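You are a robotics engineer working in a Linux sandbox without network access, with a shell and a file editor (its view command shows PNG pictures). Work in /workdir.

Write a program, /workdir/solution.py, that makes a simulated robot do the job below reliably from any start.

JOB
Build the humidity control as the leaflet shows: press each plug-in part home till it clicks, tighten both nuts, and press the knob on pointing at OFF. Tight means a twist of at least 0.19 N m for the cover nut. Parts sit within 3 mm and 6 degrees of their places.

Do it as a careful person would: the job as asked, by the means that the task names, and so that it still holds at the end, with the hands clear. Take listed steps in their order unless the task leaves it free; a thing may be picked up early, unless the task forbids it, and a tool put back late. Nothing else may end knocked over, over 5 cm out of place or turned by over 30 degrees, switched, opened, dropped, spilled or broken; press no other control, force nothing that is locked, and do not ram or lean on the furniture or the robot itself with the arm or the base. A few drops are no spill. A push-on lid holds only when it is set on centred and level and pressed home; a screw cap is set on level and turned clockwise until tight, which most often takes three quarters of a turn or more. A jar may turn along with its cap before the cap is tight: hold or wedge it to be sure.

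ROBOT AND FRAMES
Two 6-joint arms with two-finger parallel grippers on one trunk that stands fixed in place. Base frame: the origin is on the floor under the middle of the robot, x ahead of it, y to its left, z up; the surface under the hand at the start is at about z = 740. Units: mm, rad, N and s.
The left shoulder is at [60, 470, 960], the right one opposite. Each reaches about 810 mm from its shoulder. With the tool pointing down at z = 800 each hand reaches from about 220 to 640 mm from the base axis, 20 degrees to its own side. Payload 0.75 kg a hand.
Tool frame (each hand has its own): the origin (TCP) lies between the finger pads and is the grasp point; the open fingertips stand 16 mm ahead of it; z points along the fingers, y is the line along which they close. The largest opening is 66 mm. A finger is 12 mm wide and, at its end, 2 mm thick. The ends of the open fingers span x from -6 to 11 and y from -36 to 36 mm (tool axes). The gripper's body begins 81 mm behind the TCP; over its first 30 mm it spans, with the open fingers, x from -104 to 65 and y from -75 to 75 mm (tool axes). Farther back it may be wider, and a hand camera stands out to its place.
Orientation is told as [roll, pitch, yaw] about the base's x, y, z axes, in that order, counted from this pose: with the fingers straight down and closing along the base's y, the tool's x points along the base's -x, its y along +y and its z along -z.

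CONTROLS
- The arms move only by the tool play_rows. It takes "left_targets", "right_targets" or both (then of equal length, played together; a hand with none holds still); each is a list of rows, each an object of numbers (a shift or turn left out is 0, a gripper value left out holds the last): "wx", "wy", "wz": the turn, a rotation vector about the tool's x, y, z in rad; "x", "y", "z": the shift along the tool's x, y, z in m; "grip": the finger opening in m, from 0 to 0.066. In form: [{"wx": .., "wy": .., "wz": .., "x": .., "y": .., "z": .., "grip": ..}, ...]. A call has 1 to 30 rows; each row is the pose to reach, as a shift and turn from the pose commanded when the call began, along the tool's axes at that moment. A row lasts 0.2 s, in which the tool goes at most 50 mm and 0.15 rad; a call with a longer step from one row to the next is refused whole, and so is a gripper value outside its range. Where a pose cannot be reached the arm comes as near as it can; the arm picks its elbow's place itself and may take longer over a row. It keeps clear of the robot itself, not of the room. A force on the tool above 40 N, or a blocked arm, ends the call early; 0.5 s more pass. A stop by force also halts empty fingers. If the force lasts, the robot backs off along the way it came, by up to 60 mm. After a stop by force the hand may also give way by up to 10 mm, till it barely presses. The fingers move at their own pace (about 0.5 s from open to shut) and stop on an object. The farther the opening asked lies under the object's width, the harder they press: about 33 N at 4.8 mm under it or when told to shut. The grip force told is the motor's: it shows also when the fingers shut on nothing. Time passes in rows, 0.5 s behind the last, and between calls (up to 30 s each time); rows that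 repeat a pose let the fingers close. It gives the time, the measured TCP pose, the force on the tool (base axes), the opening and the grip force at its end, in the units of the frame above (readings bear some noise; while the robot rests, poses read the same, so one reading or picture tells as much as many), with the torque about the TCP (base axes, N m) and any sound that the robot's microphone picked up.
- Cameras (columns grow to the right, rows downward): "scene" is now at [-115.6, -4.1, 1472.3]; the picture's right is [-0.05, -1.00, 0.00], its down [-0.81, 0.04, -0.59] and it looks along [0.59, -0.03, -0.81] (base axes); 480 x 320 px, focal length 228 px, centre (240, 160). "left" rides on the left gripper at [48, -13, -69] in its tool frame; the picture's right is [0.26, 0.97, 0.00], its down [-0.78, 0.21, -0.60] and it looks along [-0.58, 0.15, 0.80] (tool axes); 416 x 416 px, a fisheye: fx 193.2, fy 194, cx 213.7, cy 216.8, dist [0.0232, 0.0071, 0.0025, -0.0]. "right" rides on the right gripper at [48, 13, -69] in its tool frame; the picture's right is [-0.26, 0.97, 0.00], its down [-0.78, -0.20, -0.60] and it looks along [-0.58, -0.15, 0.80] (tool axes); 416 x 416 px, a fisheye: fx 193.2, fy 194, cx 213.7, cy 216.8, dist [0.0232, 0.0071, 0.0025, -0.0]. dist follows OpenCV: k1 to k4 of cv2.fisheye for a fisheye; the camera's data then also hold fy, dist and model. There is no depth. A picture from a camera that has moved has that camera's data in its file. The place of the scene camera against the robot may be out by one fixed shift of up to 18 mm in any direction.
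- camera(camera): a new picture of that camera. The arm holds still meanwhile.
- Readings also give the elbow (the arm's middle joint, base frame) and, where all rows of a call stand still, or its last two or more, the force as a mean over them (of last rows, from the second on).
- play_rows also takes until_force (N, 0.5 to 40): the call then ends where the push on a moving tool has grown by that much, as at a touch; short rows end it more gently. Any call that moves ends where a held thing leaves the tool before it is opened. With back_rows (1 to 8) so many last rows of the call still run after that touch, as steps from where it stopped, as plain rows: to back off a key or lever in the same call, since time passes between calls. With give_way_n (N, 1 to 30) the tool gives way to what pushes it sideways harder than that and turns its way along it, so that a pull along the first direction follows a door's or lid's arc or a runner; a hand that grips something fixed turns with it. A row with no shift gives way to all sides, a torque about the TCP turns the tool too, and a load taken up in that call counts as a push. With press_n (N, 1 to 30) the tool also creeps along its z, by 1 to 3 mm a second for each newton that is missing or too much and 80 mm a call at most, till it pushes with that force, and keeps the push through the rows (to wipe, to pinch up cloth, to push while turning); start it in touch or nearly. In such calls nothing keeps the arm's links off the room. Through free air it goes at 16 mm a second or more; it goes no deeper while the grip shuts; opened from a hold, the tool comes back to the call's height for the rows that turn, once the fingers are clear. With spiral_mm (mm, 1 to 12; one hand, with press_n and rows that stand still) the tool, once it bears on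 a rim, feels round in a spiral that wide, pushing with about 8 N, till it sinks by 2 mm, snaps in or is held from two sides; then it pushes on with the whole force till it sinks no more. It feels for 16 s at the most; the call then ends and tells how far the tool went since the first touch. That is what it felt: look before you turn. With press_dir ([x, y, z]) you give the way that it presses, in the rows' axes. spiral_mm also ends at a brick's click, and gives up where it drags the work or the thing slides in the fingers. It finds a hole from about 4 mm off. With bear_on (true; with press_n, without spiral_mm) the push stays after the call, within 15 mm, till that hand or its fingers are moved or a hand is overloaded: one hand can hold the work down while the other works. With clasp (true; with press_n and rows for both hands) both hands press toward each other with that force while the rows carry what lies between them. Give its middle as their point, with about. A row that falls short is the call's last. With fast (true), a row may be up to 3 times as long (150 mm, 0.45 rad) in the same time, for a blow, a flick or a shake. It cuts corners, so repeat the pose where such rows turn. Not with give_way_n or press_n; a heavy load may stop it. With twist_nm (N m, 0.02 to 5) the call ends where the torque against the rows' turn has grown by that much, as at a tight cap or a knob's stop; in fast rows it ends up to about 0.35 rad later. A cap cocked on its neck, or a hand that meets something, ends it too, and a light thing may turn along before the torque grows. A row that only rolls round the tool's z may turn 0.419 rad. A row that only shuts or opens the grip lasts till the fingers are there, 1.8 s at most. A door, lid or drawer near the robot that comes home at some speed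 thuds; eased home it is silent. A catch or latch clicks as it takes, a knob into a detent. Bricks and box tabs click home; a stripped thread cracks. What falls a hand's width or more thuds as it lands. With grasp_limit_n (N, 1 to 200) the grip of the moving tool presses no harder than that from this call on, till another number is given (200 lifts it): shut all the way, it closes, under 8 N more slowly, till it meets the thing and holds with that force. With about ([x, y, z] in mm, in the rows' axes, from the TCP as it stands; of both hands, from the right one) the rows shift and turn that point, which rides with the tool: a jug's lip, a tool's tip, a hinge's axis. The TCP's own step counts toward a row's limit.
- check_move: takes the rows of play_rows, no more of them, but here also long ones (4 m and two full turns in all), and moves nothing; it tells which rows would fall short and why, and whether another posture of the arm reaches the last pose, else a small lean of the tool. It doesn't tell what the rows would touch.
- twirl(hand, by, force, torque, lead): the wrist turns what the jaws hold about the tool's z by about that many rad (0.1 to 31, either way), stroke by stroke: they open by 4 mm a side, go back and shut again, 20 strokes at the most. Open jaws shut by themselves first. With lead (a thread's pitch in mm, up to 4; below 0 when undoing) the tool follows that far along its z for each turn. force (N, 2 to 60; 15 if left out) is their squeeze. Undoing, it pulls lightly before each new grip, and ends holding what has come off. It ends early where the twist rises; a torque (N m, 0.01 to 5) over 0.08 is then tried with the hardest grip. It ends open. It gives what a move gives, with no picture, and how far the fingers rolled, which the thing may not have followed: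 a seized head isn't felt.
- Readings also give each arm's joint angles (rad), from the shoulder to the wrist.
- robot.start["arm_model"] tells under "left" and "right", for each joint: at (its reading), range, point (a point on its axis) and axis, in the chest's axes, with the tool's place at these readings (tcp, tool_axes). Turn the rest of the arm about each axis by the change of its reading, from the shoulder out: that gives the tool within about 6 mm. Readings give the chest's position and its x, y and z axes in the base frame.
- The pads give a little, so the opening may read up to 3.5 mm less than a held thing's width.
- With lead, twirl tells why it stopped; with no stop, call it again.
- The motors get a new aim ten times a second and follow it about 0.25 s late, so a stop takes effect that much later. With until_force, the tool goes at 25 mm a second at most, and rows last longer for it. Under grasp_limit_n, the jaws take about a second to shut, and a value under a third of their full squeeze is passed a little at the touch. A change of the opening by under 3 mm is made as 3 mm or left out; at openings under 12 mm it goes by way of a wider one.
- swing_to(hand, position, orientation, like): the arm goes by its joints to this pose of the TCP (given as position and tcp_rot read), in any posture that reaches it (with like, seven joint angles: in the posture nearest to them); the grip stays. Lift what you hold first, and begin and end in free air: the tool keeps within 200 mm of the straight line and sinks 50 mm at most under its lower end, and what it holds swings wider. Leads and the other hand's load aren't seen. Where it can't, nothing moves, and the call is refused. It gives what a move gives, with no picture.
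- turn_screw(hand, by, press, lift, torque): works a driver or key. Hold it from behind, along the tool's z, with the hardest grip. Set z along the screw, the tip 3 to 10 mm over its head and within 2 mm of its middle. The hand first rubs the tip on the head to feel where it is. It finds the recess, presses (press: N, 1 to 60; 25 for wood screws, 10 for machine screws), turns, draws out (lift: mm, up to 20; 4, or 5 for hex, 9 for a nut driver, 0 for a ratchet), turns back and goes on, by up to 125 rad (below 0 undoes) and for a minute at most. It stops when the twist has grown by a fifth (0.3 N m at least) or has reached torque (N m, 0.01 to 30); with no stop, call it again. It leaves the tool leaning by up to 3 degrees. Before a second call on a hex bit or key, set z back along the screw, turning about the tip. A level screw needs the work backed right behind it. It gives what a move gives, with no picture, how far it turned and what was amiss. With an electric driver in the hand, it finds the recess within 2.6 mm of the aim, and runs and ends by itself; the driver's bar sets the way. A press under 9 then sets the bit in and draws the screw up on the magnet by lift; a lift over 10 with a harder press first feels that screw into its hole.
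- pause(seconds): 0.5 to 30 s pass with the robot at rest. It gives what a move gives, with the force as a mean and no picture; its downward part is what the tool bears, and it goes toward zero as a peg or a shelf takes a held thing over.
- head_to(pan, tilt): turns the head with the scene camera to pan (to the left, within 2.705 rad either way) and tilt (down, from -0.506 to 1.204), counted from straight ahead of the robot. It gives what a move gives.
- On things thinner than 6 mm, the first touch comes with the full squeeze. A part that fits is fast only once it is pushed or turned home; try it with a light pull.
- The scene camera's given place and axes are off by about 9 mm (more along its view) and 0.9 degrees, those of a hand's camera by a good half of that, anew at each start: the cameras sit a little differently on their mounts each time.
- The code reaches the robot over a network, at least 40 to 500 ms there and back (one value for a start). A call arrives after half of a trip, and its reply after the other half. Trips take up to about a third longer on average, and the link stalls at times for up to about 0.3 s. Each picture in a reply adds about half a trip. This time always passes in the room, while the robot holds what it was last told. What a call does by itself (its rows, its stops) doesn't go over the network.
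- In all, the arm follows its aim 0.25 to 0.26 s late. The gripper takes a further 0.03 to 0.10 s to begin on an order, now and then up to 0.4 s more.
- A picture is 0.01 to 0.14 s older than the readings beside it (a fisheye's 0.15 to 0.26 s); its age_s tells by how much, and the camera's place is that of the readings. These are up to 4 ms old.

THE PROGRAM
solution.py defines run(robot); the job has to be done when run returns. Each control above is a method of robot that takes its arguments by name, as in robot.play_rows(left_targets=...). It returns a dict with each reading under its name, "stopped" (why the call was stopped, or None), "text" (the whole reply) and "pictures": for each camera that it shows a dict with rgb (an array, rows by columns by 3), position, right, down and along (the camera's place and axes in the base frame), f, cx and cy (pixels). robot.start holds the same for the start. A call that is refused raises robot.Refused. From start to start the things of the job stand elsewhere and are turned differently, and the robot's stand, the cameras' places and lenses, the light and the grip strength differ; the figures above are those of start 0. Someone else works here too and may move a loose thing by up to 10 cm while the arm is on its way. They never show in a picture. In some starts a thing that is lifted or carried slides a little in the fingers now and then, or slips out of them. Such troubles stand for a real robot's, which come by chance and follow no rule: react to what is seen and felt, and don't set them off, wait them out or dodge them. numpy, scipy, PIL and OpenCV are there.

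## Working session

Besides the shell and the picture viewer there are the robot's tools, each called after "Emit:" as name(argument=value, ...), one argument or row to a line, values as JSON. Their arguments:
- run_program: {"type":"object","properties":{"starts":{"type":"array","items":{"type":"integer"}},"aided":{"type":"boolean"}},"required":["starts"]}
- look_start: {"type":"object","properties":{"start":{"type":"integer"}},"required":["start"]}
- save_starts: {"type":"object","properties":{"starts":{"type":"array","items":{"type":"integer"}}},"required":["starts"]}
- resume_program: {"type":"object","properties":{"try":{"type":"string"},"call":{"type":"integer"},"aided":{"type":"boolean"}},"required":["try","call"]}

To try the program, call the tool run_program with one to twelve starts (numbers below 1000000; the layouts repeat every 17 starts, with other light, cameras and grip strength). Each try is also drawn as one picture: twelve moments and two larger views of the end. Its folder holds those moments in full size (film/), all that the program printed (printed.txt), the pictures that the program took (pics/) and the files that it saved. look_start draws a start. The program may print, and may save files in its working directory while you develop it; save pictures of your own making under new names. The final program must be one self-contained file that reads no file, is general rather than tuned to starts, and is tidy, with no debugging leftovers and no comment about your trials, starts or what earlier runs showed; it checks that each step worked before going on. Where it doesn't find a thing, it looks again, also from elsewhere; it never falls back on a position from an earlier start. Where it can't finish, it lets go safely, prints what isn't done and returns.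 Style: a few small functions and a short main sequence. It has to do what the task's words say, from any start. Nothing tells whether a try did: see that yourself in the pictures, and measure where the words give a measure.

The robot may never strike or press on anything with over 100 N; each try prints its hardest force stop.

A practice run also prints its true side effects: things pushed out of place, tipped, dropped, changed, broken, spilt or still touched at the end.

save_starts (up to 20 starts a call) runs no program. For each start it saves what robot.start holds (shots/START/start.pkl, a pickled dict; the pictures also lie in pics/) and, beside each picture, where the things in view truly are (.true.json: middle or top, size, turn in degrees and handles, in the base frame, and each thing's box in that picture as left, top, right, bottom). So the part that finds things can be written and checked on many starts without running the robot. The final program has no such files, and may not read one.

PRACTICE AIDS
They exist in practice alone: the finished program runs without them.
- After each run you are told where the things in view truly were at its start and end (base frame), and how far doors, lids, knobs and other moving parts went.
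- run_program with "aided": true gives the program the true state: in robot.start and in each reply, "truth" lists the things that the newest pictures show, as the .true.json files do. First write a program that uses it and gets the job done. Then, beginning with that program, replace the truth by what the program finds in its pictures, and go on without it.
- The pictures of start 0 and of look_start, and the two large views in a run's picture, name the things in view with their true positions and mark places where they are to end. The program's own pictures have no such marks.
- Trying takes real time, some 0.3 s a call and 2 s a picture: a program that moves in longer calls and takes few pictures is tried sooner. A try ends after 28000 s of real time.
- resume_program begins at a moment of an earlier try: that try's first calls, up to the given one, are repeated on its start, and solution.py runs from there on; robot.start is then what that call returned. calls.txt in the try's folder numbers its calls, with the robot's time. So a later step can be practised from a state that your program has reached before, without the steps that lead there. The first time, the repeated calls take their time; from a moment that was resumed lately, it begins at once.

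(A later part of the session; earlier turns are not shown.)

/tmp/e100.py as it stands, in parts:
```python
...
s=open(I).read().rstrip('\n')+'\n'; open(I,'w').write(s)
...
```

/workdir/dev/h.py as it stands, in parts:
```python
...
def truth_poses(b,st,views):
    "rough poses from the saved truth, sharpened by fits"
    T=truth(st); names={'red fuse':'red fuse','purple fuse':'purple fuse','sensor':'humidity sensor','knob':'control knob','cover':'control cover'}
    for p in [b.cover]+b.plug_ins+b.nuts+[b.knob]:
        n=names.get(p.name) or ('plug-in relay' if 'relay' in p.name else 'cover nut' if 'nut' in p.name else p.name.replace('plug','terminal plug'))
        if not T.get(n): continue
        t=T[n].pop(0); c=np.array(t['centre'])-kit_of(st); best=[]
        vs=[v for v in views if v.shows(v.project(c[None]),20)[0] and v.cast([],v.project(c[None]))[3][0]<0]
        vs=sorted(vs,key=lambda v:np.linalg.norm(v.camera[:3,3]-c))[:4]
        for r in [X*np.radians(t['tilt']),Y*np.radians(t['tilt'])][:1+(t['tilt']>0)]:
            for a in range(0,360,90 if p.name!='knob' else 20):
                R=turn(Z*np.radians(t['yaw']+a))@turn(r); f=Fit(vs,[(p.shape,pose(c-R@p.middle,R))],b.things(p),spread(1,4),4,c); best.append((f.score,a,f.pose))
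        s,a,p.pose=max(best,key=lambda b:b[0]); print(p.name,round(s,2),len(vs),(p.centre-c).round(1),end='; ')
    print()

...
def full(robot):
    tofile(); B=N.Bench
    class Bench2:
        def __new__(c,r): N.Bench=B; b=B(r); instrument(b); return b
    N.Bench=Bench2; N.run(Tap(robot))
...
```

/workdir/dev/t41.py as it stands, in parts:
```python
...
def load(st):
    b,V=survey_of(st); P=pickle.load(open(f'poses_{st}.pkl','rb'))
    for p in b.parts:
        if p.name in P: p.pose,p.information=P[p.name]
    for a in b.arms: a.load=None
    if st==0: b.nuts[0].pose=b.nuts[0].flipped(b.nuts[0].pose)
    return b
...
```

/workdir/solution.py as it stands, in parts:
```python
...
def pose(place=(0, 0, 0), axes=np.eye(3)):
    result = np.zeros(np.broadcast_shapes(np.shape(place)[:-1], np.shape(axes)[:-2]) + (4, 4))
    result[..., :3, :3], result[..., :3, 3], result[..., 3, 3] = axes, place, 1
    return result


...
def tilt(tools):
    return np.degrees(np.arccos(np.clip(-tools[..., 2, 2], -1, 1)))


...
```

View /workdir/v/a.png

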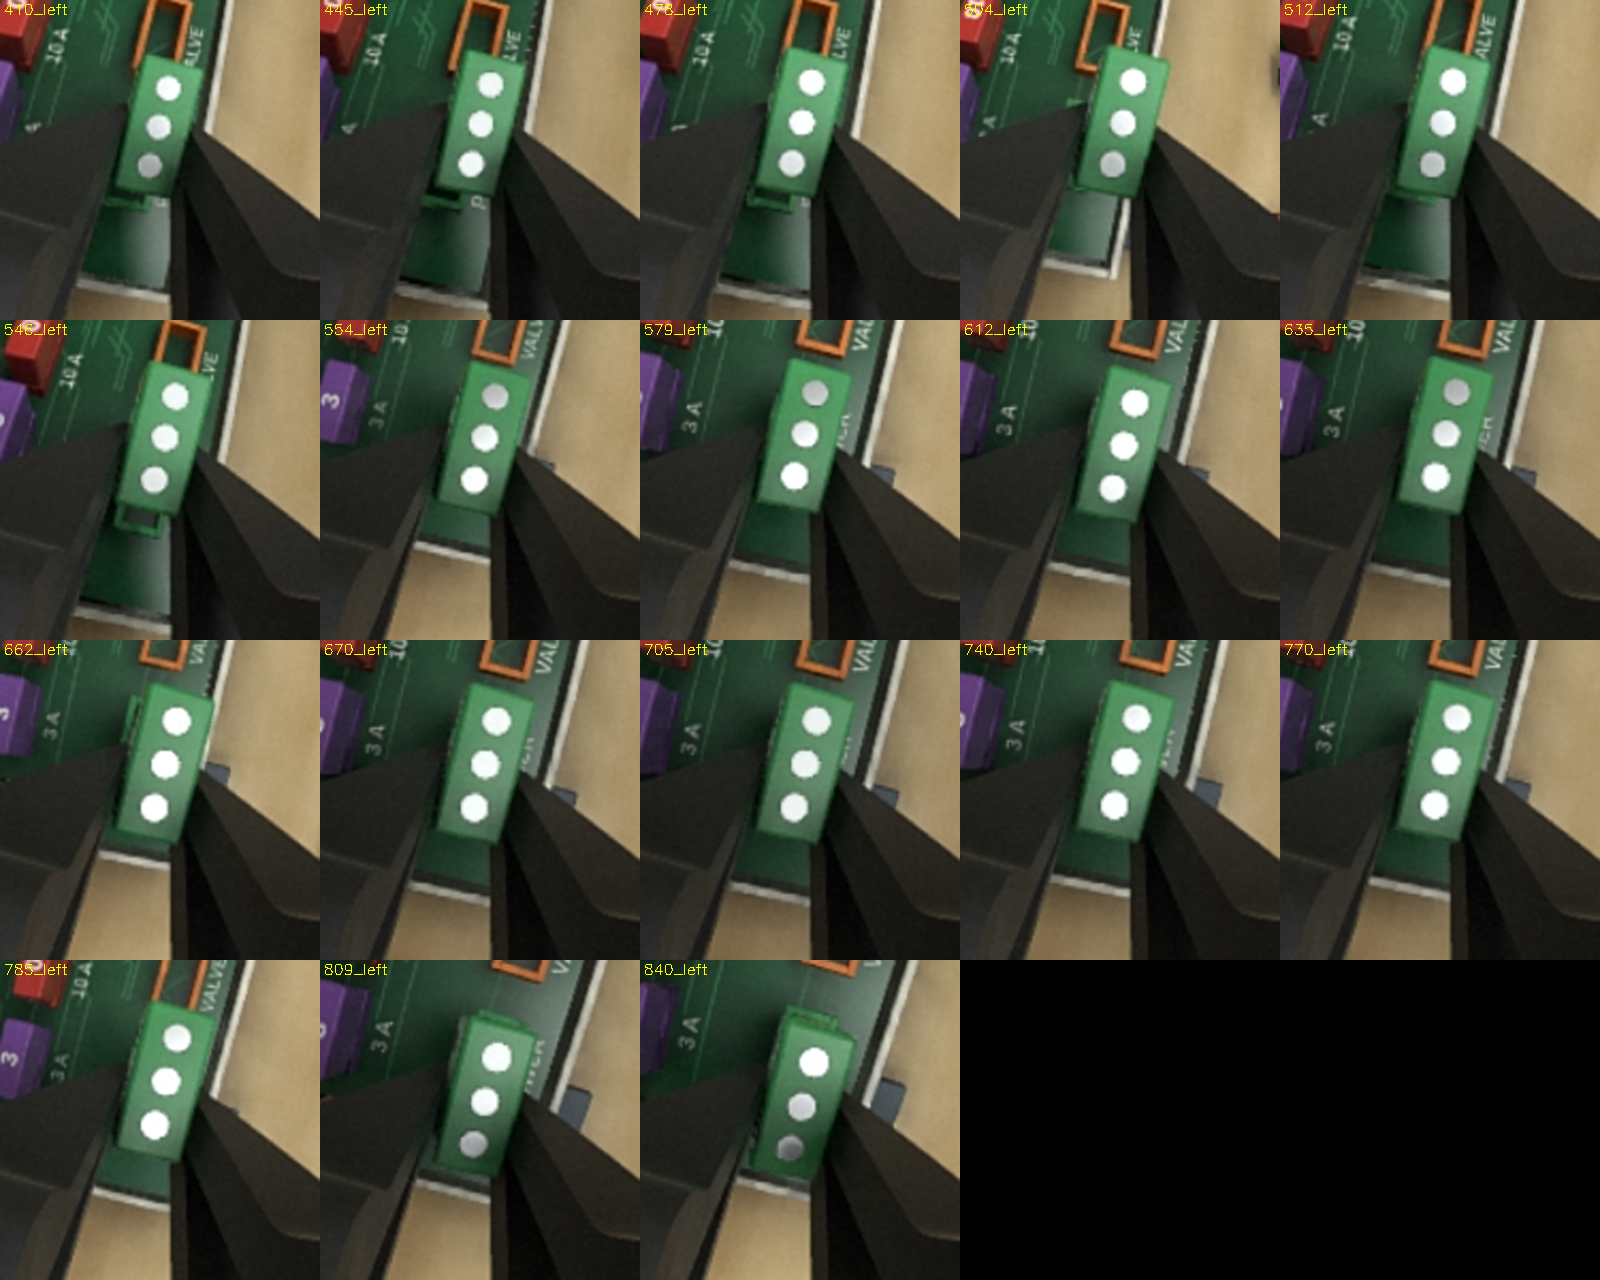

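```bash
cd /workdir/dev && python - <<'EOF'
import json,glob
f=glob.glob('../shots/3/pics/*left*.true.json')[0]; d=json.load(open(f)); print(type(d)); print(json.dumps(d if isinstance(d,list) else d)[:900])
EOF
cat n.py | head -30; cat lg.sh st.sh ev.sh
```

```text
<class 'dict'>
{"time_s": 0.0, "things": [{"name": "circuit board", "centre": [590.0, 245.0, 796.0], "size": [190.0, 120.0, 72.0], "yaw": -90.0, "tilt": 0, "foot_top_z": [760.0, 832.0], "box": [204, 219, 282, 271]}, {"name": "control cover", "centre": [590.0, -265.0, 783.0], "size": [208.0, 138.0, 63.0], "yaw": -90.0, "tilt": 0, "foot_top_z": [752.0, 815.0], "box": [23, 177, 80, 207]}, {"name": "plug-in relay", "centre": [452.0, 342.0, 763.0], "size": [22.0, 28.0, 35.0], "yaw": -37.0, "tilt": 90, "foot_top_z": [752.0, 774.0], "box": [293, 197, 312, 216]}, {"name": "plug-in relay", "centre": [604.0, 119.0, 763.0], "size": [22.0, 28.0, 35.0], "yaw": 63.0, "tilt": 90, "foot_top_z": [752.0, 774.0], "box": [185, 232, 204, 249]}, {"name": "purple fuse", "centre": [425.0, 135.0, 764.0], "size": [22.0, 9.0, 24.0], "yaw": -90.0, "tilt": 0, "foot_top_z": [752.0, 776.0], "box": [209, 172, 221, 182]}, {"name": "re
"final-style code plus dev helpers"
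import glob,pickle,json,time
for f in sorted(glob.glob('/workdir/src/[a-y]_*.py')): exec(compile(open(f).read(),f,'exec'))
from u import load_pic,save,grid,label,bright
import u
np.set_printoptions(precision=2,suppress=True,linewidth=170)
def truth(st):
    T={}
    for c in['scene','left','right']:
        for t in json.load(open(f'/workdir/shots/{st%17}/pics/000_{c}.true.json'))['things']:
            if not any(t['centre']==o['centre'] for o in T.get(t['name'],[])): T.setdefault(t['name'],[]).append(t)
    return T
def kit_of(st): return np.array([*truth(st)['control kit board'][0]['centre'][:2],752])
def as_pic(v):
    return dict(rgb=v.rgb.astype(np.uint8),position=v.camera[:3,3],right=v.camera[:3,0],down=v.camera[:3,1],along=v.camera[:3,2],f=v.focal[0],fy=v.focal[1],cx=v.centre[0],cy=v.centre[1],dist=v.dist,model='fisheye' if v.dist is not None else None)
def draw(view,things,s=2,others=[],sp=3):
    im=np.ascontiguousarray(cv2.resize(view.rgb,None,fx=s,fy=s,interpolation=cv2.INTER_CUBIC).clip(0,255).astype(np.uint8))
    for sh,at in things:
        i,px,ac,st,ew=visible_edges(view,sh,at,[t for t in things+others if t[1] is not at],sp)
        for p in px: cv2.circle(im,tuple(np.round(((p+.5)*s-.5)*8).astype(int)),6,(255,0,255),-1,cv2.LINE_AA,3)
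    return im
def overlay(v,things,c,half,n=260):
    w=View(u.virt(as_pic(v),c,half,n)); im=np.ascontiguousarray(w.rgb.clip(0,255).astype(np.uint8))
    for s,at in things:
        i,px,ac,st,ew=visible_edges(v,s,at,[],1.2)
        for p in w.project(apply(at,s.points[i])): cv2.circle(im,tuple(np.round(np.clip(p,-99,999)*8).astype(int)),5,(255,0,255),-1,cv2.LINE_AA,3)
    return im
STARTS=list(range(17))+[17,20,34,1000]
#!/bin/bash
awk -v a=$2 -v b=$3 '{ if (match($0,/#[0-9]+/)) n=substr($0,RSTART+1,RLENGTH-1)+0; if (n>=a && n<=b) print }' /workdir/runs/$1/log.txt | sed -E 's/ +/ /g; s/\. / /g; s/\.\]/]/g; s/\[ /[/g; s/ \]/]/g; s/ j4 .*//; s/np.float(64|32)//g; s/\((left|right) hand\)//' | cut -c1-${4:-150}
#!/bin/bash
# st.sh RUN part-before part : log of one step
a=$(grep "CK $2" ../runs/$1/log.txt | sed -E 's/.*call //'); b=$(grep "CK $3" ../runs/$1/log.txt | sed -E 's/.*call //')
./lg.sh $1 $a $b ${4:-150}
#!/bin/bash
grep -E "^(#[0-9]+ (PLAN|FOUND|VERIFY)|TIME|REFUSED|Trace|Not done|The hum|[a-z ]+: )" /workdir/runs/$1/log.txt | grep -v ": done" | sed -E 's/ +/ /g; s/\. / /g; s/\.\]/]/g; s/\.0 / /g' | cut -c1-${2:-150}
```

```bash
cd /workdir/dev && cat > x25.py <<'EOF'
from h import *
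import h
_i=h.instrument
def instrument(b):
    _i(b); B=N.Bench; ch=B.check_hold
    names={'red fuse':'red fuse','purple fuse':'purple fuse','sensor':'humidity sensor','knob':'control knob','cover':'control cover','circuit board':'circuit board'}
    def check_hold(s,arm):
        p=arm.load
        try: ch(s,arm)
        finally:
            T=getattr(s.robot,'truth',None)
            if T:
                T=T['things'] if isinstance(T,dict) else T
                n=names.get(p.name) or ('plug-in relay' if 'relay' in p.name else 'cover nut' if 'nut' in p.name else p.name.replace('plug','terminal plug'))
                ref=[t for t in T if t['name']=='circuit board'] if s.pcb.fitted else []
                if ref: s.origin=np.array(ref[0]['centre'])-(45,0,48)
                o=getattr(s,'origin',None); c=[t for t in T if t['name']==n]
                if c and o is not None:
                    t=min(c,key=lambda t:np.linalg.norm(t['centre']-o-p.centre))
                    print(f" #{s.robot.n} true-est",(t['centre']-o-p.centre).round(1),'tilt',t['tilt'],round(float(180-tilt(p.pose))),'yaw',t['yaw'],round(float(np.degrees(np.arctan2(-p.pose[1,1],-p.pose[0,1])))))
    B.check_hold=check_hold
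h.instrument=instrument
def run(robot): full(robot)
EOF
cd .. && cp solution.py bak/solution_047.py && printf "import sys; sys.path.insert(0,'/workdir/dev')\nfrom x25 import run\n" > solution.py && python -c "import solution"
```

```text
(no output)
```

Emit:
run_program(
  starts=[352,341,345,346,357,366,368,370,373,369,358,362],
  aided=true,
)

```text
start 352: the program ran to its end; ended at 2524 s after 1617 calls; force stops 3, the hardest at 40 N; side effects: none; picture: runs/048_start352/film.png
truly, at the start (base frame, mm): circuit board middle [540.0, 295.0, 796.0], turned -90.0 degrees; control cover middle [540.0, -215.0, 783.0], turned -90.0 degrees; plug-in relay middle [293.0, 440.0, 754.0], turned 143.0 degrees; plug-in relay middle [327.0, 120.0, 763.0], turned 107.0 degrees; purple fuse middle [394.0, 173.0, 764.0], turned -8.0 degrees; red fuse middle [330.0, 22.0, 756.0], turned -44.0 degrees; humidity sensor middle [428.0, 175.0, 759.0], turned 92.0 degrees; green terminal plug middle [375.0, -160.0, 765.0], turned -90.0 degrees; orange terminal plug middle [344.0, -35.0, 758.0], turned -118.0 degrees; blue terminal plug middle [339.0, -231.0, 758.0], turned 64.0 degrees; grey terminal plug middle [343.0, -104.0, 758.0], turned 119.0 degrees; cover nut middle [406.0, -316.0, 758.0], turned -97.0 degrees; cover nut middle [312.0, -310.0, 758.0], turned -96.0 degrees; control knob middle [375.0, 40.0, 762.0], turned -20.0 degrees; control kit board middle [470.0, 40.0, 750.0], turned -90.0 degrees; control case middle [515.0, 40.0, 787.0], turned -90.0 degrees
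truly, at the end (base frame, mm): control cover middle [513.0, 45.0, 791.0], turned -91.0 degrees; cover nut middle [514.0, 131.0, 817.0], turned 163.0 degrees; cover nut middle [511.0, -41.0, 817.0], turned -29.0 degrees; control knob middle [514.0, 45.0, 834.0], turned -90.0 degrees

start 341: the program ran to its end; ended at 1540 s after 982 calls; force stops 0; side effects: none; picture: runs/048_start341/film.png
truly, at the start (base frame, mm): circuit board middle [540.0, 245.0, 796.0], turned -90.0 degrees; control cover middle [561.0, -344.0, 782.0], turned 4.0 degrees; plug-in relay middle [332.0, 289.0, 763.0], turned 163.0 degrees; plug-in relay middle [448.0, 144.0, 763.0], turned -54.0 degrees; purple fuse middle [355.0, 101.0, 756.0], turned 123.0 degrees; red fuse middle [348.0, -87.0, 756.0], turned -67.0 degrees; humidity sensor middle [411.0, 52.0, 759.0], turned -135.0 degrees; green terminal plug middle [337.0, -196.0, 758.0], turned -154.0 degrees; orange terminal plug middle [300.0, -7.0, 753.0], turned 49.0 degrees; blue terminal plug middle [331.0, -279.0, 758.0], turned 139.0 degrees; grey terminal plug middle [404.0, -83.0, 758.0], turned -112.0 degrees; cover nut middle [415.0, -335.0, 758.0], turned -90.0 degrees; cover nut middle [362.0, -379.0, 758.0], turned 21.0 degrees; control knob middle [375.0, -10.0, 762.0], turned -20.0 degrees; control kit board middle [470.0, -10.0, 750.0], turned -90.0 degrees; control case middle [515.0, -10.0, 787.0], turned -90.0 degrees
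truly, at the end (base frame, mm): circuit board middle [514.0, -11.0, 800.0], turned -90.0 degrees; control cover middle [515.0, -10.0, 791.0], turned -90.0 degrees; cover nut middle [515.0, -96.0, 817.0], turned -19.0 degrees; cover nut middle [515.0, 76.0, 817.0], turned 89.0 degrees; control knob middle [514.0, -11.0, 834.0], turned -90.0 degrees

start 345: the program ran to its end; ended at 1875 s after 1090 calls; force stops 0; side effects: none; picture: runs/048_start345/film.png
truly, at the start (base frame, mm): circuit board middle [590.0, 245.0, 796.0], turned -90.0 degrees; control cover middle [613.0, -366.0, 782.0], turned 160.0 degrees; plug-in relay middle [464.0, 283.0, 763.0], turned 63.0 degrees; plug-in relay middle [329.0, 239.0, 754.0], turned 173.0 degrees; purple fuse middle [410.0, 104.0, 756.0], turned -159.0 degrees; red fuse middle [616.0, 119.0, 756.0], turned 19.0 degrees; humidity sensor middle [467.0, 87.0, 759.0], turned 30.0 degrees; green terminal plug middle [350.0, -171.0, 753.0], turned -169.0 degrees; orange terminal plug middle [425.0, -90.0, 765.0], turned -90.0 degrees; blue terminal plug middle [399.0, -246.0, 758.0], turned 145.0 degrees; grey terminal plug middle [425.0, -150.0, 765.0], turned -90.0 degrees; cover nut middle [465.0, -335.0, 758.0], turned -90.0 degrees; cover nut middle [418.0, -365.0, 758.0], turned 75.0 degrees; control knob middle [443.0, 22.0, 762.0], turned 106.0 degrees; control kit board middle [520.0, -10.0, 750.0], turned -90.0 degrees; control case middle [565.0, -10.0, 787.0], turned -90.0 degrees
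truly, at the end (base frame, mm): control cover middle [565.0, -11.0, 791.0], turned -90.0 degrees; cover nut middle [565.0, -97.0, 817.0], turned 120.0 degrees; cover nut middle [565.0, 75.0, 817.0], turned -32.0 degrees; control knob middle [565.0, -10.0, 834.0], turned -91.0 degrees

start 346: the program ran to its end; ended at 1598 s after 1038 calls; force stops 0; side effects: none; picture: runs/048_start346/film.png
truly, at the start (base frame, mm): circuit board middle [540.0, 295.0, 796.0], turned -90.0 degrees; control cover middle [564.0, -245.0, 783.0], turned 88.0 degrees; plug-in relay middle [428.0, 451.0, 754.0], turned 80.0 degrees; plug-in relay middle [452.0, 204.0, 763.0], turned 77.0 degrees; purple fuse middle [355.0, 170.0, 756.0], turned 1.0 degrees; red fuse middle [293.0, 239.0, 744.0], turned 50.0 degrees; humidity sensor middle [409.0, -14.0, 759.0], turned 36.0 degrees; green terminal plug middle [314.0, -168.0, 758.0], turned 180.0 degrees; orange terminal plug middle [342.0, -55.0, 758.0], turned -47.0 degrees; blue terminal plug middle [313.0, -208.0, 758.0], turned -98.0 degrees; grey terminal plug middle [375.0, -100.0, 765.0], turned -90.0 degrees; cover nut middle [404.0, -315.0, 758.0], turned 28.0 degrees; cover nut middle [359.0, -250.0, 758.0], turned 149.0 degrees; control knob middle [375.0, 40.0, 762.0], turned -20.0 degrees; control kit board middle [470.0, 40.0, 750.0], turned -90.0 degrees; control case middle [515.0, 40.0, 787.0], turned -90.0 degrees
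truly, at the end (base frame, mm): control cover middle [515.0, 40.0, 791.0], turned -90.0 degrees; cover nut middle [516.0, 126.0, 817.0], turned -54.0 degrees; cover nut middle [515.0, -46.0, 817.0], turned -139.0 degrees; control knob middle [516.0, 41.0, 834.0], turned -90.0 degrees

start 357: the program ran to its end; ended at 1613 s after 1024 calls; force stops 1, the hardest at 42 N; side effects: none; picture: runs/048_start357/film.png
truly, at the start (base frame, mm): circuit board middle [540.0, 295.0, 796.0], turned -90.0 degrees; control cover middle [599.0, -290.0, 781.0], turned 6.0 degrees; plug-in relay middle [330.0, 274.0, 763.0], turned 74.0 degrees; plug-in relay middle [403.0, 250.0, 763.0], turned 20.0 degrees; purple fuse middle [375.0, 185.0, 764.0], turned -90.0 degrees; red fuse middle [416.0, 403.0, 756.0], turned 2.0 degrees; humidity sensor middle [392.0, -7.0, 759.0], turned -146.0 degrees; green terminal plug middle [320.0, -180.0, 758.0], turned -120.0 degrees; orange terminal plug middle [340.0, -30.0, 758.0], turned 19.0 degrees; blue terminal plug middle [409.0, -249.0, 758.0], turned -117.0 degrees; grey terminal plug middle [404.0, -98.0, 758.0], turned 60.0 degrees; cover nut middle [424.0, -318.0, 758.0], turned 8.0 degrees; cover nut middle [276.0, -300.0, 746.0], turned 165.0 degrees; control knob middle [358.0, 70.0, 762.0], turned -96.0 degrees; control kit board middle [470.0, 40.0, 750.0], turned -90.0 degrees; control case middle [515.0, 40.0, 787.0], turned -90.0 degrees
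truly, at the end (base frame, mm): control cover middle [514.0, 41.0, 791.0], turned -90.0 degrees; cover nut middle [514.0, -45.0, 817.0], turned 62.0 degrees; cover nut middle [514.0, 127.0, 817.0], turned -99.0 degrees; control knob middle [514.0, 41.0, 834.0], turned -90.0 degrees

start 366: the program ran to its end; ended at 1783 s after 1018 calls; force stops 0; side effects: none; picture: runs/048_start366/film.png
truly, at the start (base frame, mm): circuit board middle [540.0, 295.0, 796.0], turned -90.0 degrees; control cover middle [555.0, -228.0, 783.0], turned 2.0 degrees; plug-in relay middle [420.0, 406.0, 763.0], turned 19.0 degrees; plug-in relay middle [428.0, 245.0, 763.0], turned -111.0 degrees; purple fuse middle [426.0, 54.0, 756.0], turned 89.0 degrees; red fuse middle [344.0, 377.0, 756.0], turned 84.0 degrees; humidity sensor middle [356.0, 161.0, 759.0], turned 45.0 degrees; green terminal plug middle [316.0, -157.0, 758.0], turned 73.0 degrees; orange terminal plug middle [343.0, -46.0, 758.0], turned -15.0 degrees; blue terminal plug middle [321.0, -258.0, 758.0], turned -12.0 degrees; grey terminal plug middle [400.0, -109.0, 758.0], turned 177.0 degrees; cover nut middle [514.0, -362.0, 747.0], turned -167.0 degrees; cover nut middle [311.0, -314.0, 758.0], turned -155.0 degrees; control knob middle [365.0, 17.0, 762.0], turned 101.0 degrees; control kit board middle [470.0, 40.0, 750.0], turned -90.0 degrees; control case middle [515.0, 40.0, 787.0], turned -90.0 degrees
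truly, at the end (base frame, mm): control cover middle [515.0, 40.0, 791.0], turned -90.0 degrees; cover nut middle [515.0, 126.0, 817.0], turned 139.0 degrees; cover nut middle [515.0, -46.0, 817.0], turned -14.0 degrees; control knob middle [515.0, 40.0, 834.0], turned -92.0 degrees

start 368: the program ran to its end; ended at 2113 s after 1343 calls; force stops 0; side effects: none; picture: runs/048_start368/film.png
truly, at the start (base frame, mm): circuit board middle [590.0, 245.0, 796.0], turned -90.0 degrees; control cover middle [590.0, -265.0, 783.0], turned -90.0 degrees; plug-in relay middle [461.0, 198.0, 763.0], turned 10.0 degrees; plug-in relay middle [376.0, 146.0, 763.0], turned -90.0 degrees; purple fuse middle [475.0, 138.0, 756.0], turned 67.0 degrees; red fuse middle [494.0, 292.0, 756.0], turned 96.0 degrees; humidity sensor middle [448.0, 40.0, 759.0], turned -128.0 degrees; green terminal plug middle [361.0, -229.0, 758.0], turned 138.0 degrees; orange terminal plug middle [375.0, -100.0, 758.0], turned 46.0 degrees; blue terminal plug middle [338.0, -311.0, 753.0], turned -81.0 degrees; grey terminal plug middle [451.0, -124.0, 758.0], turned -95.0 degrees; cover nut middle [478.0, -346.0, 758.0], turned 116.0 degrees; cover nut middle [420.0, -353.0, 758.0], turned 165.0 degrees; control knob middle [446.0, -3.0, 762.0], turned -24.0 degrees; control kit board middle [520.0, -10.0, 750.0], turned -90.0 degrees; control case middle [565.0, -10.0, 787.0], turned -90.0 degrees
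truly, at the end (base frame, mm): control cover middle [565.0, -9.0, 791.0], turned -90.0 degrees; cover nut middle [565.0, -95.0, 817.0], turned 111.0 degrees; cover nut middle [565.0, 77.0, 817.0], turned -174.0 degrees; control knob middle [565.0, -8.0, 834.0], turned -92.0 degrees

start 370: the program ran to its end; ended at 2069 s after 1240 calls; force stops 1, the hardest at 40 N; side effects: none; picture: runs/048_start370/film.png
truly, at the start (base frame, mm): circuit board middle [540.0, 295.0, 796.0], turned -90.0 degrees; control cover middle [547.0, -241.0, 783.0], turned 93.0 degrees; plug-in relay middle [296.0, 361.0, 756.0], turned -180.0 degrees; plug-in relay middle [325.0, 274.0, 763.0], turned 114.0 degrees; purple fuse middle [405.0, 180.0, 756.0], turned -110.0 degrees; red fuse middle [340.0, 121.0, 756.0], turned 169.0 degrees; humidity sensor middle [382.0, 61.0, 759.0], turned -163.0 degrees; green terminal plug middle [300.0, -150.0, 754.0], turned -65.0 degrees; orange terminal plug middle [324.0, -16.0, 758.0], turned -48.0 degrees; blue terminal plug middle [348.0, -242.0, 758.0], turned 19.0 degrees; grey terminal plug middle [312.0, -82.0, 758.0], turned 128.0 degrees; cover nut middle [413.0, -313.0, 758.0], turned 94.0 degrees; cover nut middle [327.0, -310.0, 758.0], turned 58.0 degrees; control knob middle [388.0, 12.0, 762.0], turned -21.0 degrees; control kit board middle [470.0, 40.0, 750.0], turned -90.0 degrees; control case middle [515.0, 40.0, 787.0], turned -90.0 degrees
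truly, at the end (base frame, mm): control cover middle [515.0, 39.0, 791.0], turned -90.0 degrees; cover nut middle [515.0, 125.0, 817.0], turned 5.0 degrees; cover nut middle [515.0, -47.0, 817.0], turned 123.0 degrees; control knob middle [515.0, 40.0, 834.0], turned -90.0 degrees

start 373: the program ran to its end; ended at 2120 s after 1194 calls; force stops 0; side effects: none; picture: runs/048_start373/film.png
truly, at the start (base frame, mm): circuit board middle [540.0, 195.0, 796.0], turned -90.0 degrees; control cover middle [566.0, -323.0, 783.0], turned 86.0 degrees; plug-in relay middle [332.0, 187.0, 763.0], turned 33.0 degrees; plug-in relay middle [381.0, 296.0, 763.0], turned 3.0 degrees; purple fuse middle [428.0, -60.0, 756.0], turned -59.0 degrees; red fuse middle [437.0, 272.0, 756.0], turned 157.0 degrees; humidity sensor middle [403.0, 64.0, 759.0], turned -81.0 degrees; green terminal plug middle [318.0, -285.0, 758.0], turned -13.0 degrees; orange terminal plug middle [326.0, -128.0, 758.0], turned 66.0 degrees; blue terminal plug middle [400.0, -309.0, 758.0], turned -97.0 degrees; grey terminal plug middle [335.0, -241.0, 758.0], turned -91.0 degrees; cover nut middle [438.0, -453.0, 747.0], turned 100.0 degrees; cover nut middle [297.0, -385.0, 749.0], turned 0.0 degrees; control knob middle [375.0, -60.0, 762.0], turned -20.0 degrees; control kit board middle [470.0, -60.0, 750.0], turned -90.0 degrees; control case middle [515.0, -60.0, 787.0], turned -90.0 degrees
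truly, at the end (base frame, mm): circuit board middle [515.0, -60.0, 800.0], turned -90.0 degrees; control cover middle [516.0, -59.0, 791.0], turned -90.0 degrees; cover nut middle [516.0, 27.0, 817.0], turned 63.0 degrees; control knob middle [515.0, -60.0, 834.0], turned -90.0 degrees

start 369: the program ran to its end; ended at 2185 s after 1532 calls; force stops 3, the hardest at 41 N; side effects: none; picture: runs/048_start369/film.png
truly, at the start (base frame, mm): circuit board middle [540.0, 295.0, 796.0], turned -90.0 degrees; control cover middle [540.0, -215.0, 783.0], turned -90.0 degrees; plug-in relay middle [293.0, 440.0, 754.0], turned 143.0 degrees; plug-in relay middle [327.0, 120.0, 763.0], turned 107.0 degrees; purple fuse middle [394.0, 173.0, 764.0], turned -8.0 degrees; red fuse middle [330.0, 22.0, 756.0], turned -44.0 degrees; humidity sensor middle [428.0, 175.0, 759.0], turned 92.0 degrees; green terminal plug middle [375.0, -160.0, 765.0], turned -90.0 degrees; orange terminal plug middle [344.0, -35.0, 758.0], turned -118.0 degrees; blue terminal plug middle [339.0, -231.0, 758.0], turned 64.0 degrees; grey terminal plug middle [343.0, -104.0, 758.0], turned 119.0 degrees; cover nut middle [406.0, -316.0, 758.0], turned -97.0 degrees; cover nut middle [312.0, -310.0, 758.0], turned -96.0 degrees; control knob middle [375.0, 40.0, 762.0], turned -20.0 degrees; control kit board middle [470.0, 40.0, 750.0], turned -90.0 degrees; control case middle [515.0, 40.0, 787.0], turned -90.0 degrees
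truly, at the end (base frame, mm): circuit board middle [506.0, 44.0, 800.0], turned -91.0 degrees; control cover middle [524.0, -211.0, 783.0], turned -92.0 degrees; plug-in relay middle [541.0, -9.0, 785.0], turned 87.0 degrees; plug-in relay middle [542.0, 38.0, 786.0], turned 88.0 degrees; humidity sensor middle [501.0, -4.0, 784.0], turned 88.0 degrees; green terminal plug middle [429.0, 347.0, 758.0], turned 165.0 degrees; orange terminal plug middle [333.0, -26.0, 758.0], turned -120.0 degrees; blue terminal plug middle [323.0, -222.0, 758.0], turned 62.0 degrees; grey terminal plug middle [330.0, -95.0, 758.0], turned 117.0 degrees; cover nut middle [388.0, -309.0, 758.0], turned -99.0 degrees; cover nut middle [294.0, -300.0, 758.0], turned -97.0 degrees; control knob middle [366.0, 48.0, 762.0], turned -22.0 degrees

start 358: the program ran to its end; ended at 1587 s after 1007 calls; force stops 0; side effects: none; picture: runs/048_start358/film.png
truly, at the start (base frame, mm): circuit board middle [540.0, 245.0, 796.0], turned -90.0 degrees; control cover middle [560.0, -345.0, 782.0], turned 4.0 degrees; plug-in relay middle [333.0, 289.0, 763.0], turned 163.0 degrees; plug-in relay middle [448.0, 144.0, 763.0], turned -54.0 degrees; purple fuse middle [355.0, 101.0, 756.0], turned 122.0 degrees; red fuse middle [348.0, -87.0, 756.0], turned -67.0 degrees; humidity sensor middle [411.0, 52.0, 759.0], turned -135.0 degrees; green terminal plug middle [337.0, -196.0, 758.0], turned -154.0 degrees; orange terminal plug middle [300.0, -7.0, 753.0], turned 49.0 degrees; blue terminal plug middle [331.0, -279.0, 758.0], turned 139.0 degrees; grey terminal plug middle [404.0, -83.0, 758.0], turned -112.0 degrees; cover nut middle [415.0, -335.0, 758.0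], turned -90.0 degrees; cover nut middle [362.0, -379.0, 758.0], turned 21.0 degrees; control knob middle [375.0, -10.0, 762.0], turned -20.0 degrees; control kit board middle [470.0, -10.0, 750.0], turned -90.0 degrees; control case middle [515.0, -10.0, 787.0], turned -90.0 degrees
truly, at the end (base frame, mm): circuit board middle [514.0, -11.0, 800.0], turned -90.0 degrees; control cover middle [514.0, -11.0, 791.0], turned -90.0 degrees; cover nut middle [514.0, -97.0, 817.0], turned -23.0 degrees; cover nut middle [515.0, 75.0, 817.0], turned -74.0 degrees; control knob middle [514.0, -11.0, 834.0], turned -90.0 degrees

start 362: the program ran to its end; ended at 2467 s after 1362 calls; force stops 1, the hardest at 40 N; side effects: none; picture: runs/048_start362/film.png
truly, at the start (base frame, mm): circuit board middle [590.0, 245.0, 796.0], turned -90.0 degrees; control cover middle [613.0, -366.0, 782.0], turned 160.0 degrees; plug-in relay middle [464.0, 283.0, 763.0], turned 63.0 degrees; plug-in relay middle [329.0, 239.0, 754.0], turned 173.0 degrees; purple fuse middle [410.0, 104.0, 756.0], turned -159.0 degrees; red fuse middle [616.0, 119.0, 756.0], turned 19.0 degrees; humidity sensor middle [467.0, 87.0, 759.0], turned 30.0 degrees; green terminal plug middle [350.0, -171.0, 753.0], turned -169.0 degrees; orange terminal plug middle [425.0, -90.0, 765.0], turned -90.0 degrees; blue terminal plug middle [399.0, -246.0, 758.0], turned 145.0 degrees; grey terminal plug middle [425.0, -150.0, 765.0], turned -90.0 degrees; cover nut middle [465.0, -335.0, 758.0], turned -90.0 degrees; cover nut middle [418.0, -365.0, 758.0], turned 75.0 degrees; control knob middle [443.0, 22.0, 762.0], turned 106.0 degrees; control kit board middle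 [520.0, -10.0, 750.0], turned -90.0 degrees; control case middle [565.0, -10.0, 787.0], turned -90.0 degrees
truly, at the end (base frame, mm): circuit board middle [565.0, -10.0, 800.0], turned -90.0 degrees; control cover middle [566.0, -10.0, 791.0], turned -90.0 degrees; cover nut middle [565.0, -96.0, 817.0], turned -40.0 degrees; cover nut middle [566.0, 76.0, 817.0], turned -41.0 degrees; control knob middle [565.0, -10.0, 834.0], turned -90.0 degrees
```

```bash
cd /workdir && cp bak/solution_047.py solution.py && cd dev && for s in 369 352; do echo == $s; ./ev.sh 048_start$s 170 | awk '/second relay|green|Not done|The hum|orange/' | head -40; done
```

```text
== 369
#46 PLAN second relay left [-177 400 2] tilts 35 55 pinch [-9 0 30] [0 1 0] cam up -0.8 o 31 sl 0.13 True
#46 PLAN green plug left [ -95 -200 13] tilts 45 45 pinch [-0 0 16] [ 1 -0 -0] cam up 0.7 o 22 sl 0.49 True
#46 PLAN orange plug left [-126 -75 6] tilts 45 45 pinch [ 0 -0 16] [-0 -1 0] cam up 0.7 o 37 sl 0.44 True
#387 PLAN second relay left [-177 400 2] tilts 35 55 pinch [-9 0 30] [0 1 0] cam up -0.8 o 31 sl 0.13 True
#401 PLAN second relay left held tilts 36 55 pinch [-9 -0 30] [-0 1 0] cam up -0.8 o 30 sl 0.12 True
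#458 PLAN green plug left [ -95 -200 13] tilts 45 45 pinch [-0 0 16] [ 1 -0 -0] cam up 0.7 o 22 sl 0.49 True
#472 PLAN green plug left held tilts 44 40 pinch [-1 -1 19] [ 1 0 -0] cam up 0.6 o 21 sl 0.49 True
green plug: the left arm was stopped: stopped in row 5 (left hand): the force on the tool passed its limit at 40 N (the readings are from after the stop); the commanded p
#477 PLAN green plug left held tilts 40 40 pinch [-1 -1 18] [ 1 0 -0] cam up 0.6 o 21 sl 0.46 True
green plug: the green plug did not go in
#596 PLAN green plug left held tilts 39 39 pinch [-1 -1 18] [ 1 0 -0] cam up 0.6 o 21 sl 0.47 True
green plug: the green plug did not go in
#716 PLAN green plug left held tilts 39 39 pinch [-1 -1 18] [ 1 0 -0] cam up 0.6 o 21 sl 0.63 [-45 295 0]
#732 PLAN green plug left [-46 295 13] tilts 10 10 pinch [ 0 0 16] [-0 1 0] cam up 0.2 o 37 sl 0.44 True
#744 PLAN green plug left held tilts 10 10 pinch [-0 0 17] [0 1 0] cam up 0.2 o 36 sl 0.45 True
green plug: the green plug did not go in
#860 PLAN green plug left held tilts 9 6 pinch [-0 -0 17] [-0 1 0] cam up 0.1 o 36 sl 0.26 True
green plug: the green plug did not go in
#978 PLAN green plug left held tilts 9 8 pinch [ 0 -0 17] [0 1 0] cam up 0.1 o 36 sl 0.44 True
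green plug: the green plug did not go in
#1097 PLAN green plug left held tilts 12 10 pinch [ 0 -0 17] [ 0 1 -0] cam up 0.2 o 36 sl 0.21 True
green plug: the green plug did not go in
#1226 PLAN green plug left held tilts 9 9 pinch [ 0 -0 16] [ 0 1 -0] cam up 0.2 o 36 sl 0.44 True
green plug: the green plug slid in the fingers
#1293 PLAN green plug left held tilts 7 34 pinch [-3 -1 21] [ 0 1 -0] cam up 0.6 o 36 sl 0.46 True
green plug: the green plug did not go in
#1394 PLAN green plug left held tilts 33 33 pinch [-3 -0 22] [ 0 1 -0] cam up 0.5 o 36 sl 0.47 True
green plug: the green plug did not go in
TIME 2143 CK green_plug call 1503
Not done: green plug, orange plug, blue plug, grey plug, cover, left nut, right nut, knob
== 352
#46 PLAN second relay left [-177 400 2] tilts 35 55 pinch [-9 0 30] [-0 1 0] cam up -0.8 o 31 sl 0.13 True
#46 PLAN green plug left [ -95 -200 13] tilts 45 45 pinch [ 0 0 16] [-1 0 -0] cam up 0.7 o 22 sl 0.49 True
#46 PLAN orange plug left [-126 -75 6] tilts 45 45 pinch [ 0 0 16] [ 0 -1 -0] cam up 0.7 o 37 sl 0.44 True
#249 PLAN second relay left [-177 400 2] tilts 35 55 pinch [-9 0 30] [-0 1 0] cam up -0.8 o 31 sl 0.13 True
#261 PLAN second relay left held tilts 34 55 pinch [-9 0 31] [ 0 1 -0] cam up -0.8 o 30 sl 0.14 True
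#286 PLAN green plug left [ -95 -200 13] tilts 45 45 pinch [ 0 0 16] [-1 0 -0] cam up 0.7 o 22 sl 0.49 True
green plug: the left arm was stopped: stopped in row 6 (left hand): the force on the tool passed its limit at 40 N (the readings are from after the stop); the commanded p
#301 PLAN green plug left held tilts 43 40 pinch [ 1 -0 16] [-1 -0 -0] cam up 0.6 o 21 sl 0.49 True
green plug: the left arm was stopped: stopped in row 5 (left hand): the force on the tool passed its limit at 40 N (the readings are from after the stop); the commanded p
#306 PLAN green plug left held tilts 41 40 pinch [ 1 -0 15] [-1 -0 0] cam up 0.6 o 21 sl 0.5 True
TIME 578 CK green_plug call 350
#350 PLAN orange plug left [-126 -75 6] tilts 45 45 pinch [ 0 0 16] [ 0 -1 -0] cam up 0.7 o 37 sl 0.44 True
#363 PLAN orange plug left held tilts 45 45 pinch [ 0 -0 16] [ 0 -1 0] cam up 0.7 o 36 sl 0.44 True
TIME 659 CK orange_plug call 402
The humidity control is built.
```

```bash
cd /workdir && for d in runs/048_*; do echo "== $d $(grep -c "heard.*snap" $d/log.txt) snaps"; grep -E "^(#[0-9]+ VERIFY knob|REFUSED|Trace|Not done|The |[a-z ]+: )" $d/log.txt | grep -v ": done" | cut -c1-110 | sort | uniq -c | sort -rn | head -8; done
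```

```text
== runs/048_start341 10 snaps
      1 The humidity control is built.
      1 #981 VERIFY knob [0. 0. 0. 0. 0. 0.]
== runs/048_start345 10 snaps
      1 The humidity control is built.
      1 #1089 VERIFY knob [0. 0. 0. 0. 0. 0.]
== runs/048_start346 10 snaps
      1 circuit board: the circuit board did not go down
      1 The humidity control is built.
      1 #1037 VERIFY knob [0. 0. 0. 0. 0. 0.]
== runs/048_start352 10 snaps
      2 grey plug: the grey plug did not go in
      2 blue plug: the blue plug did not go in
      1 green plug: the left arm was stopped: stopped in row 6 (left hand): the force on the tool passed its limit at 
      1 green plug: the left arm was stopped: stopped in row 5 (left hand): the force on the tool passed its limit at 
      1 The humidity control is built.
      1 #1616 VERIFY knob [0. 0. 0. 0. 0. 0.]
== runs/048_start357 10 snaps
      1 right nut: the right nut is not where it was
      1 The humidity control is built.
      1 #1022 VERIFY knob [0. 0. 0. 0. 0. 0.]
== runs/048_start358 10 snaps
      1 The humidity control is built.
      1 #1006 VERIFY knob [0. 0. 0. 0. 0. 0.]
== runs/048_start362 10 snaps
      1 knob: the knob is not where it was
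      1 first relay: the right arm was stopped: stopped in row 5 (right hand): the force on the tool passed its limit 
      1 first relay: the first relay did not go in
      1 The humidity control is built.
      1 #1361 VERIFY knob [0. 0. 0. 0. 0. 0.]
== runs/048_start366 10 snaps
      1 grey plug: the grey plug slipped out
      1 The humidity control is built.
      1 #1017 VERIFY knob [0. 0. 0. 0. 0. 0.]
== runs/048_start368 10 snaps
      1 first relay: the fingers missed the first relay
      1 The humidity control is built.
      1 #1342 VERIFY knob [0. 0. 0. 0. 0. 0.]
== runs/048_start369 5 snaps
      8 green plug: the green plug did not go in
      1 sensor: the sensor slid in the fingers
      1 sensor: the sensor is not where it was
      1 green plug: the left arm was stopped: stopped in row 5 (left hand): the force on the tool passed its limit at 
      1 green plug: the green plug slid in the fingers
      1 Not done: green plug, orange plug, blue plug, grey plug, cover, left nut, right nut, knob
== runs/048_start370 10 snaps
      1 second relay: the second relay did not go in
      1 orange plug: the orange plug slid in the fingers
      1 orange plug: the orange plug did not go in
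      1 orange plug: the left arm fell short
      1 The humidity control is built.
      1 #1239 VERIFY knob [0. 0. 0. 0. 0. 0.]
== runs/048_start373 10 snaps
      2 left nut: the left nut slid in the fingers
      1 sensor: the sensor did not go in
      1 orange plug: the orange plug is not where it was
      1 left nut: the left nut is not where it was
      1 grey plug: the right arm fell short
      1 The humidity control is built.
      1 #1193 VERIFY knob [0. 0. 0. 0. 0. 0.]
```

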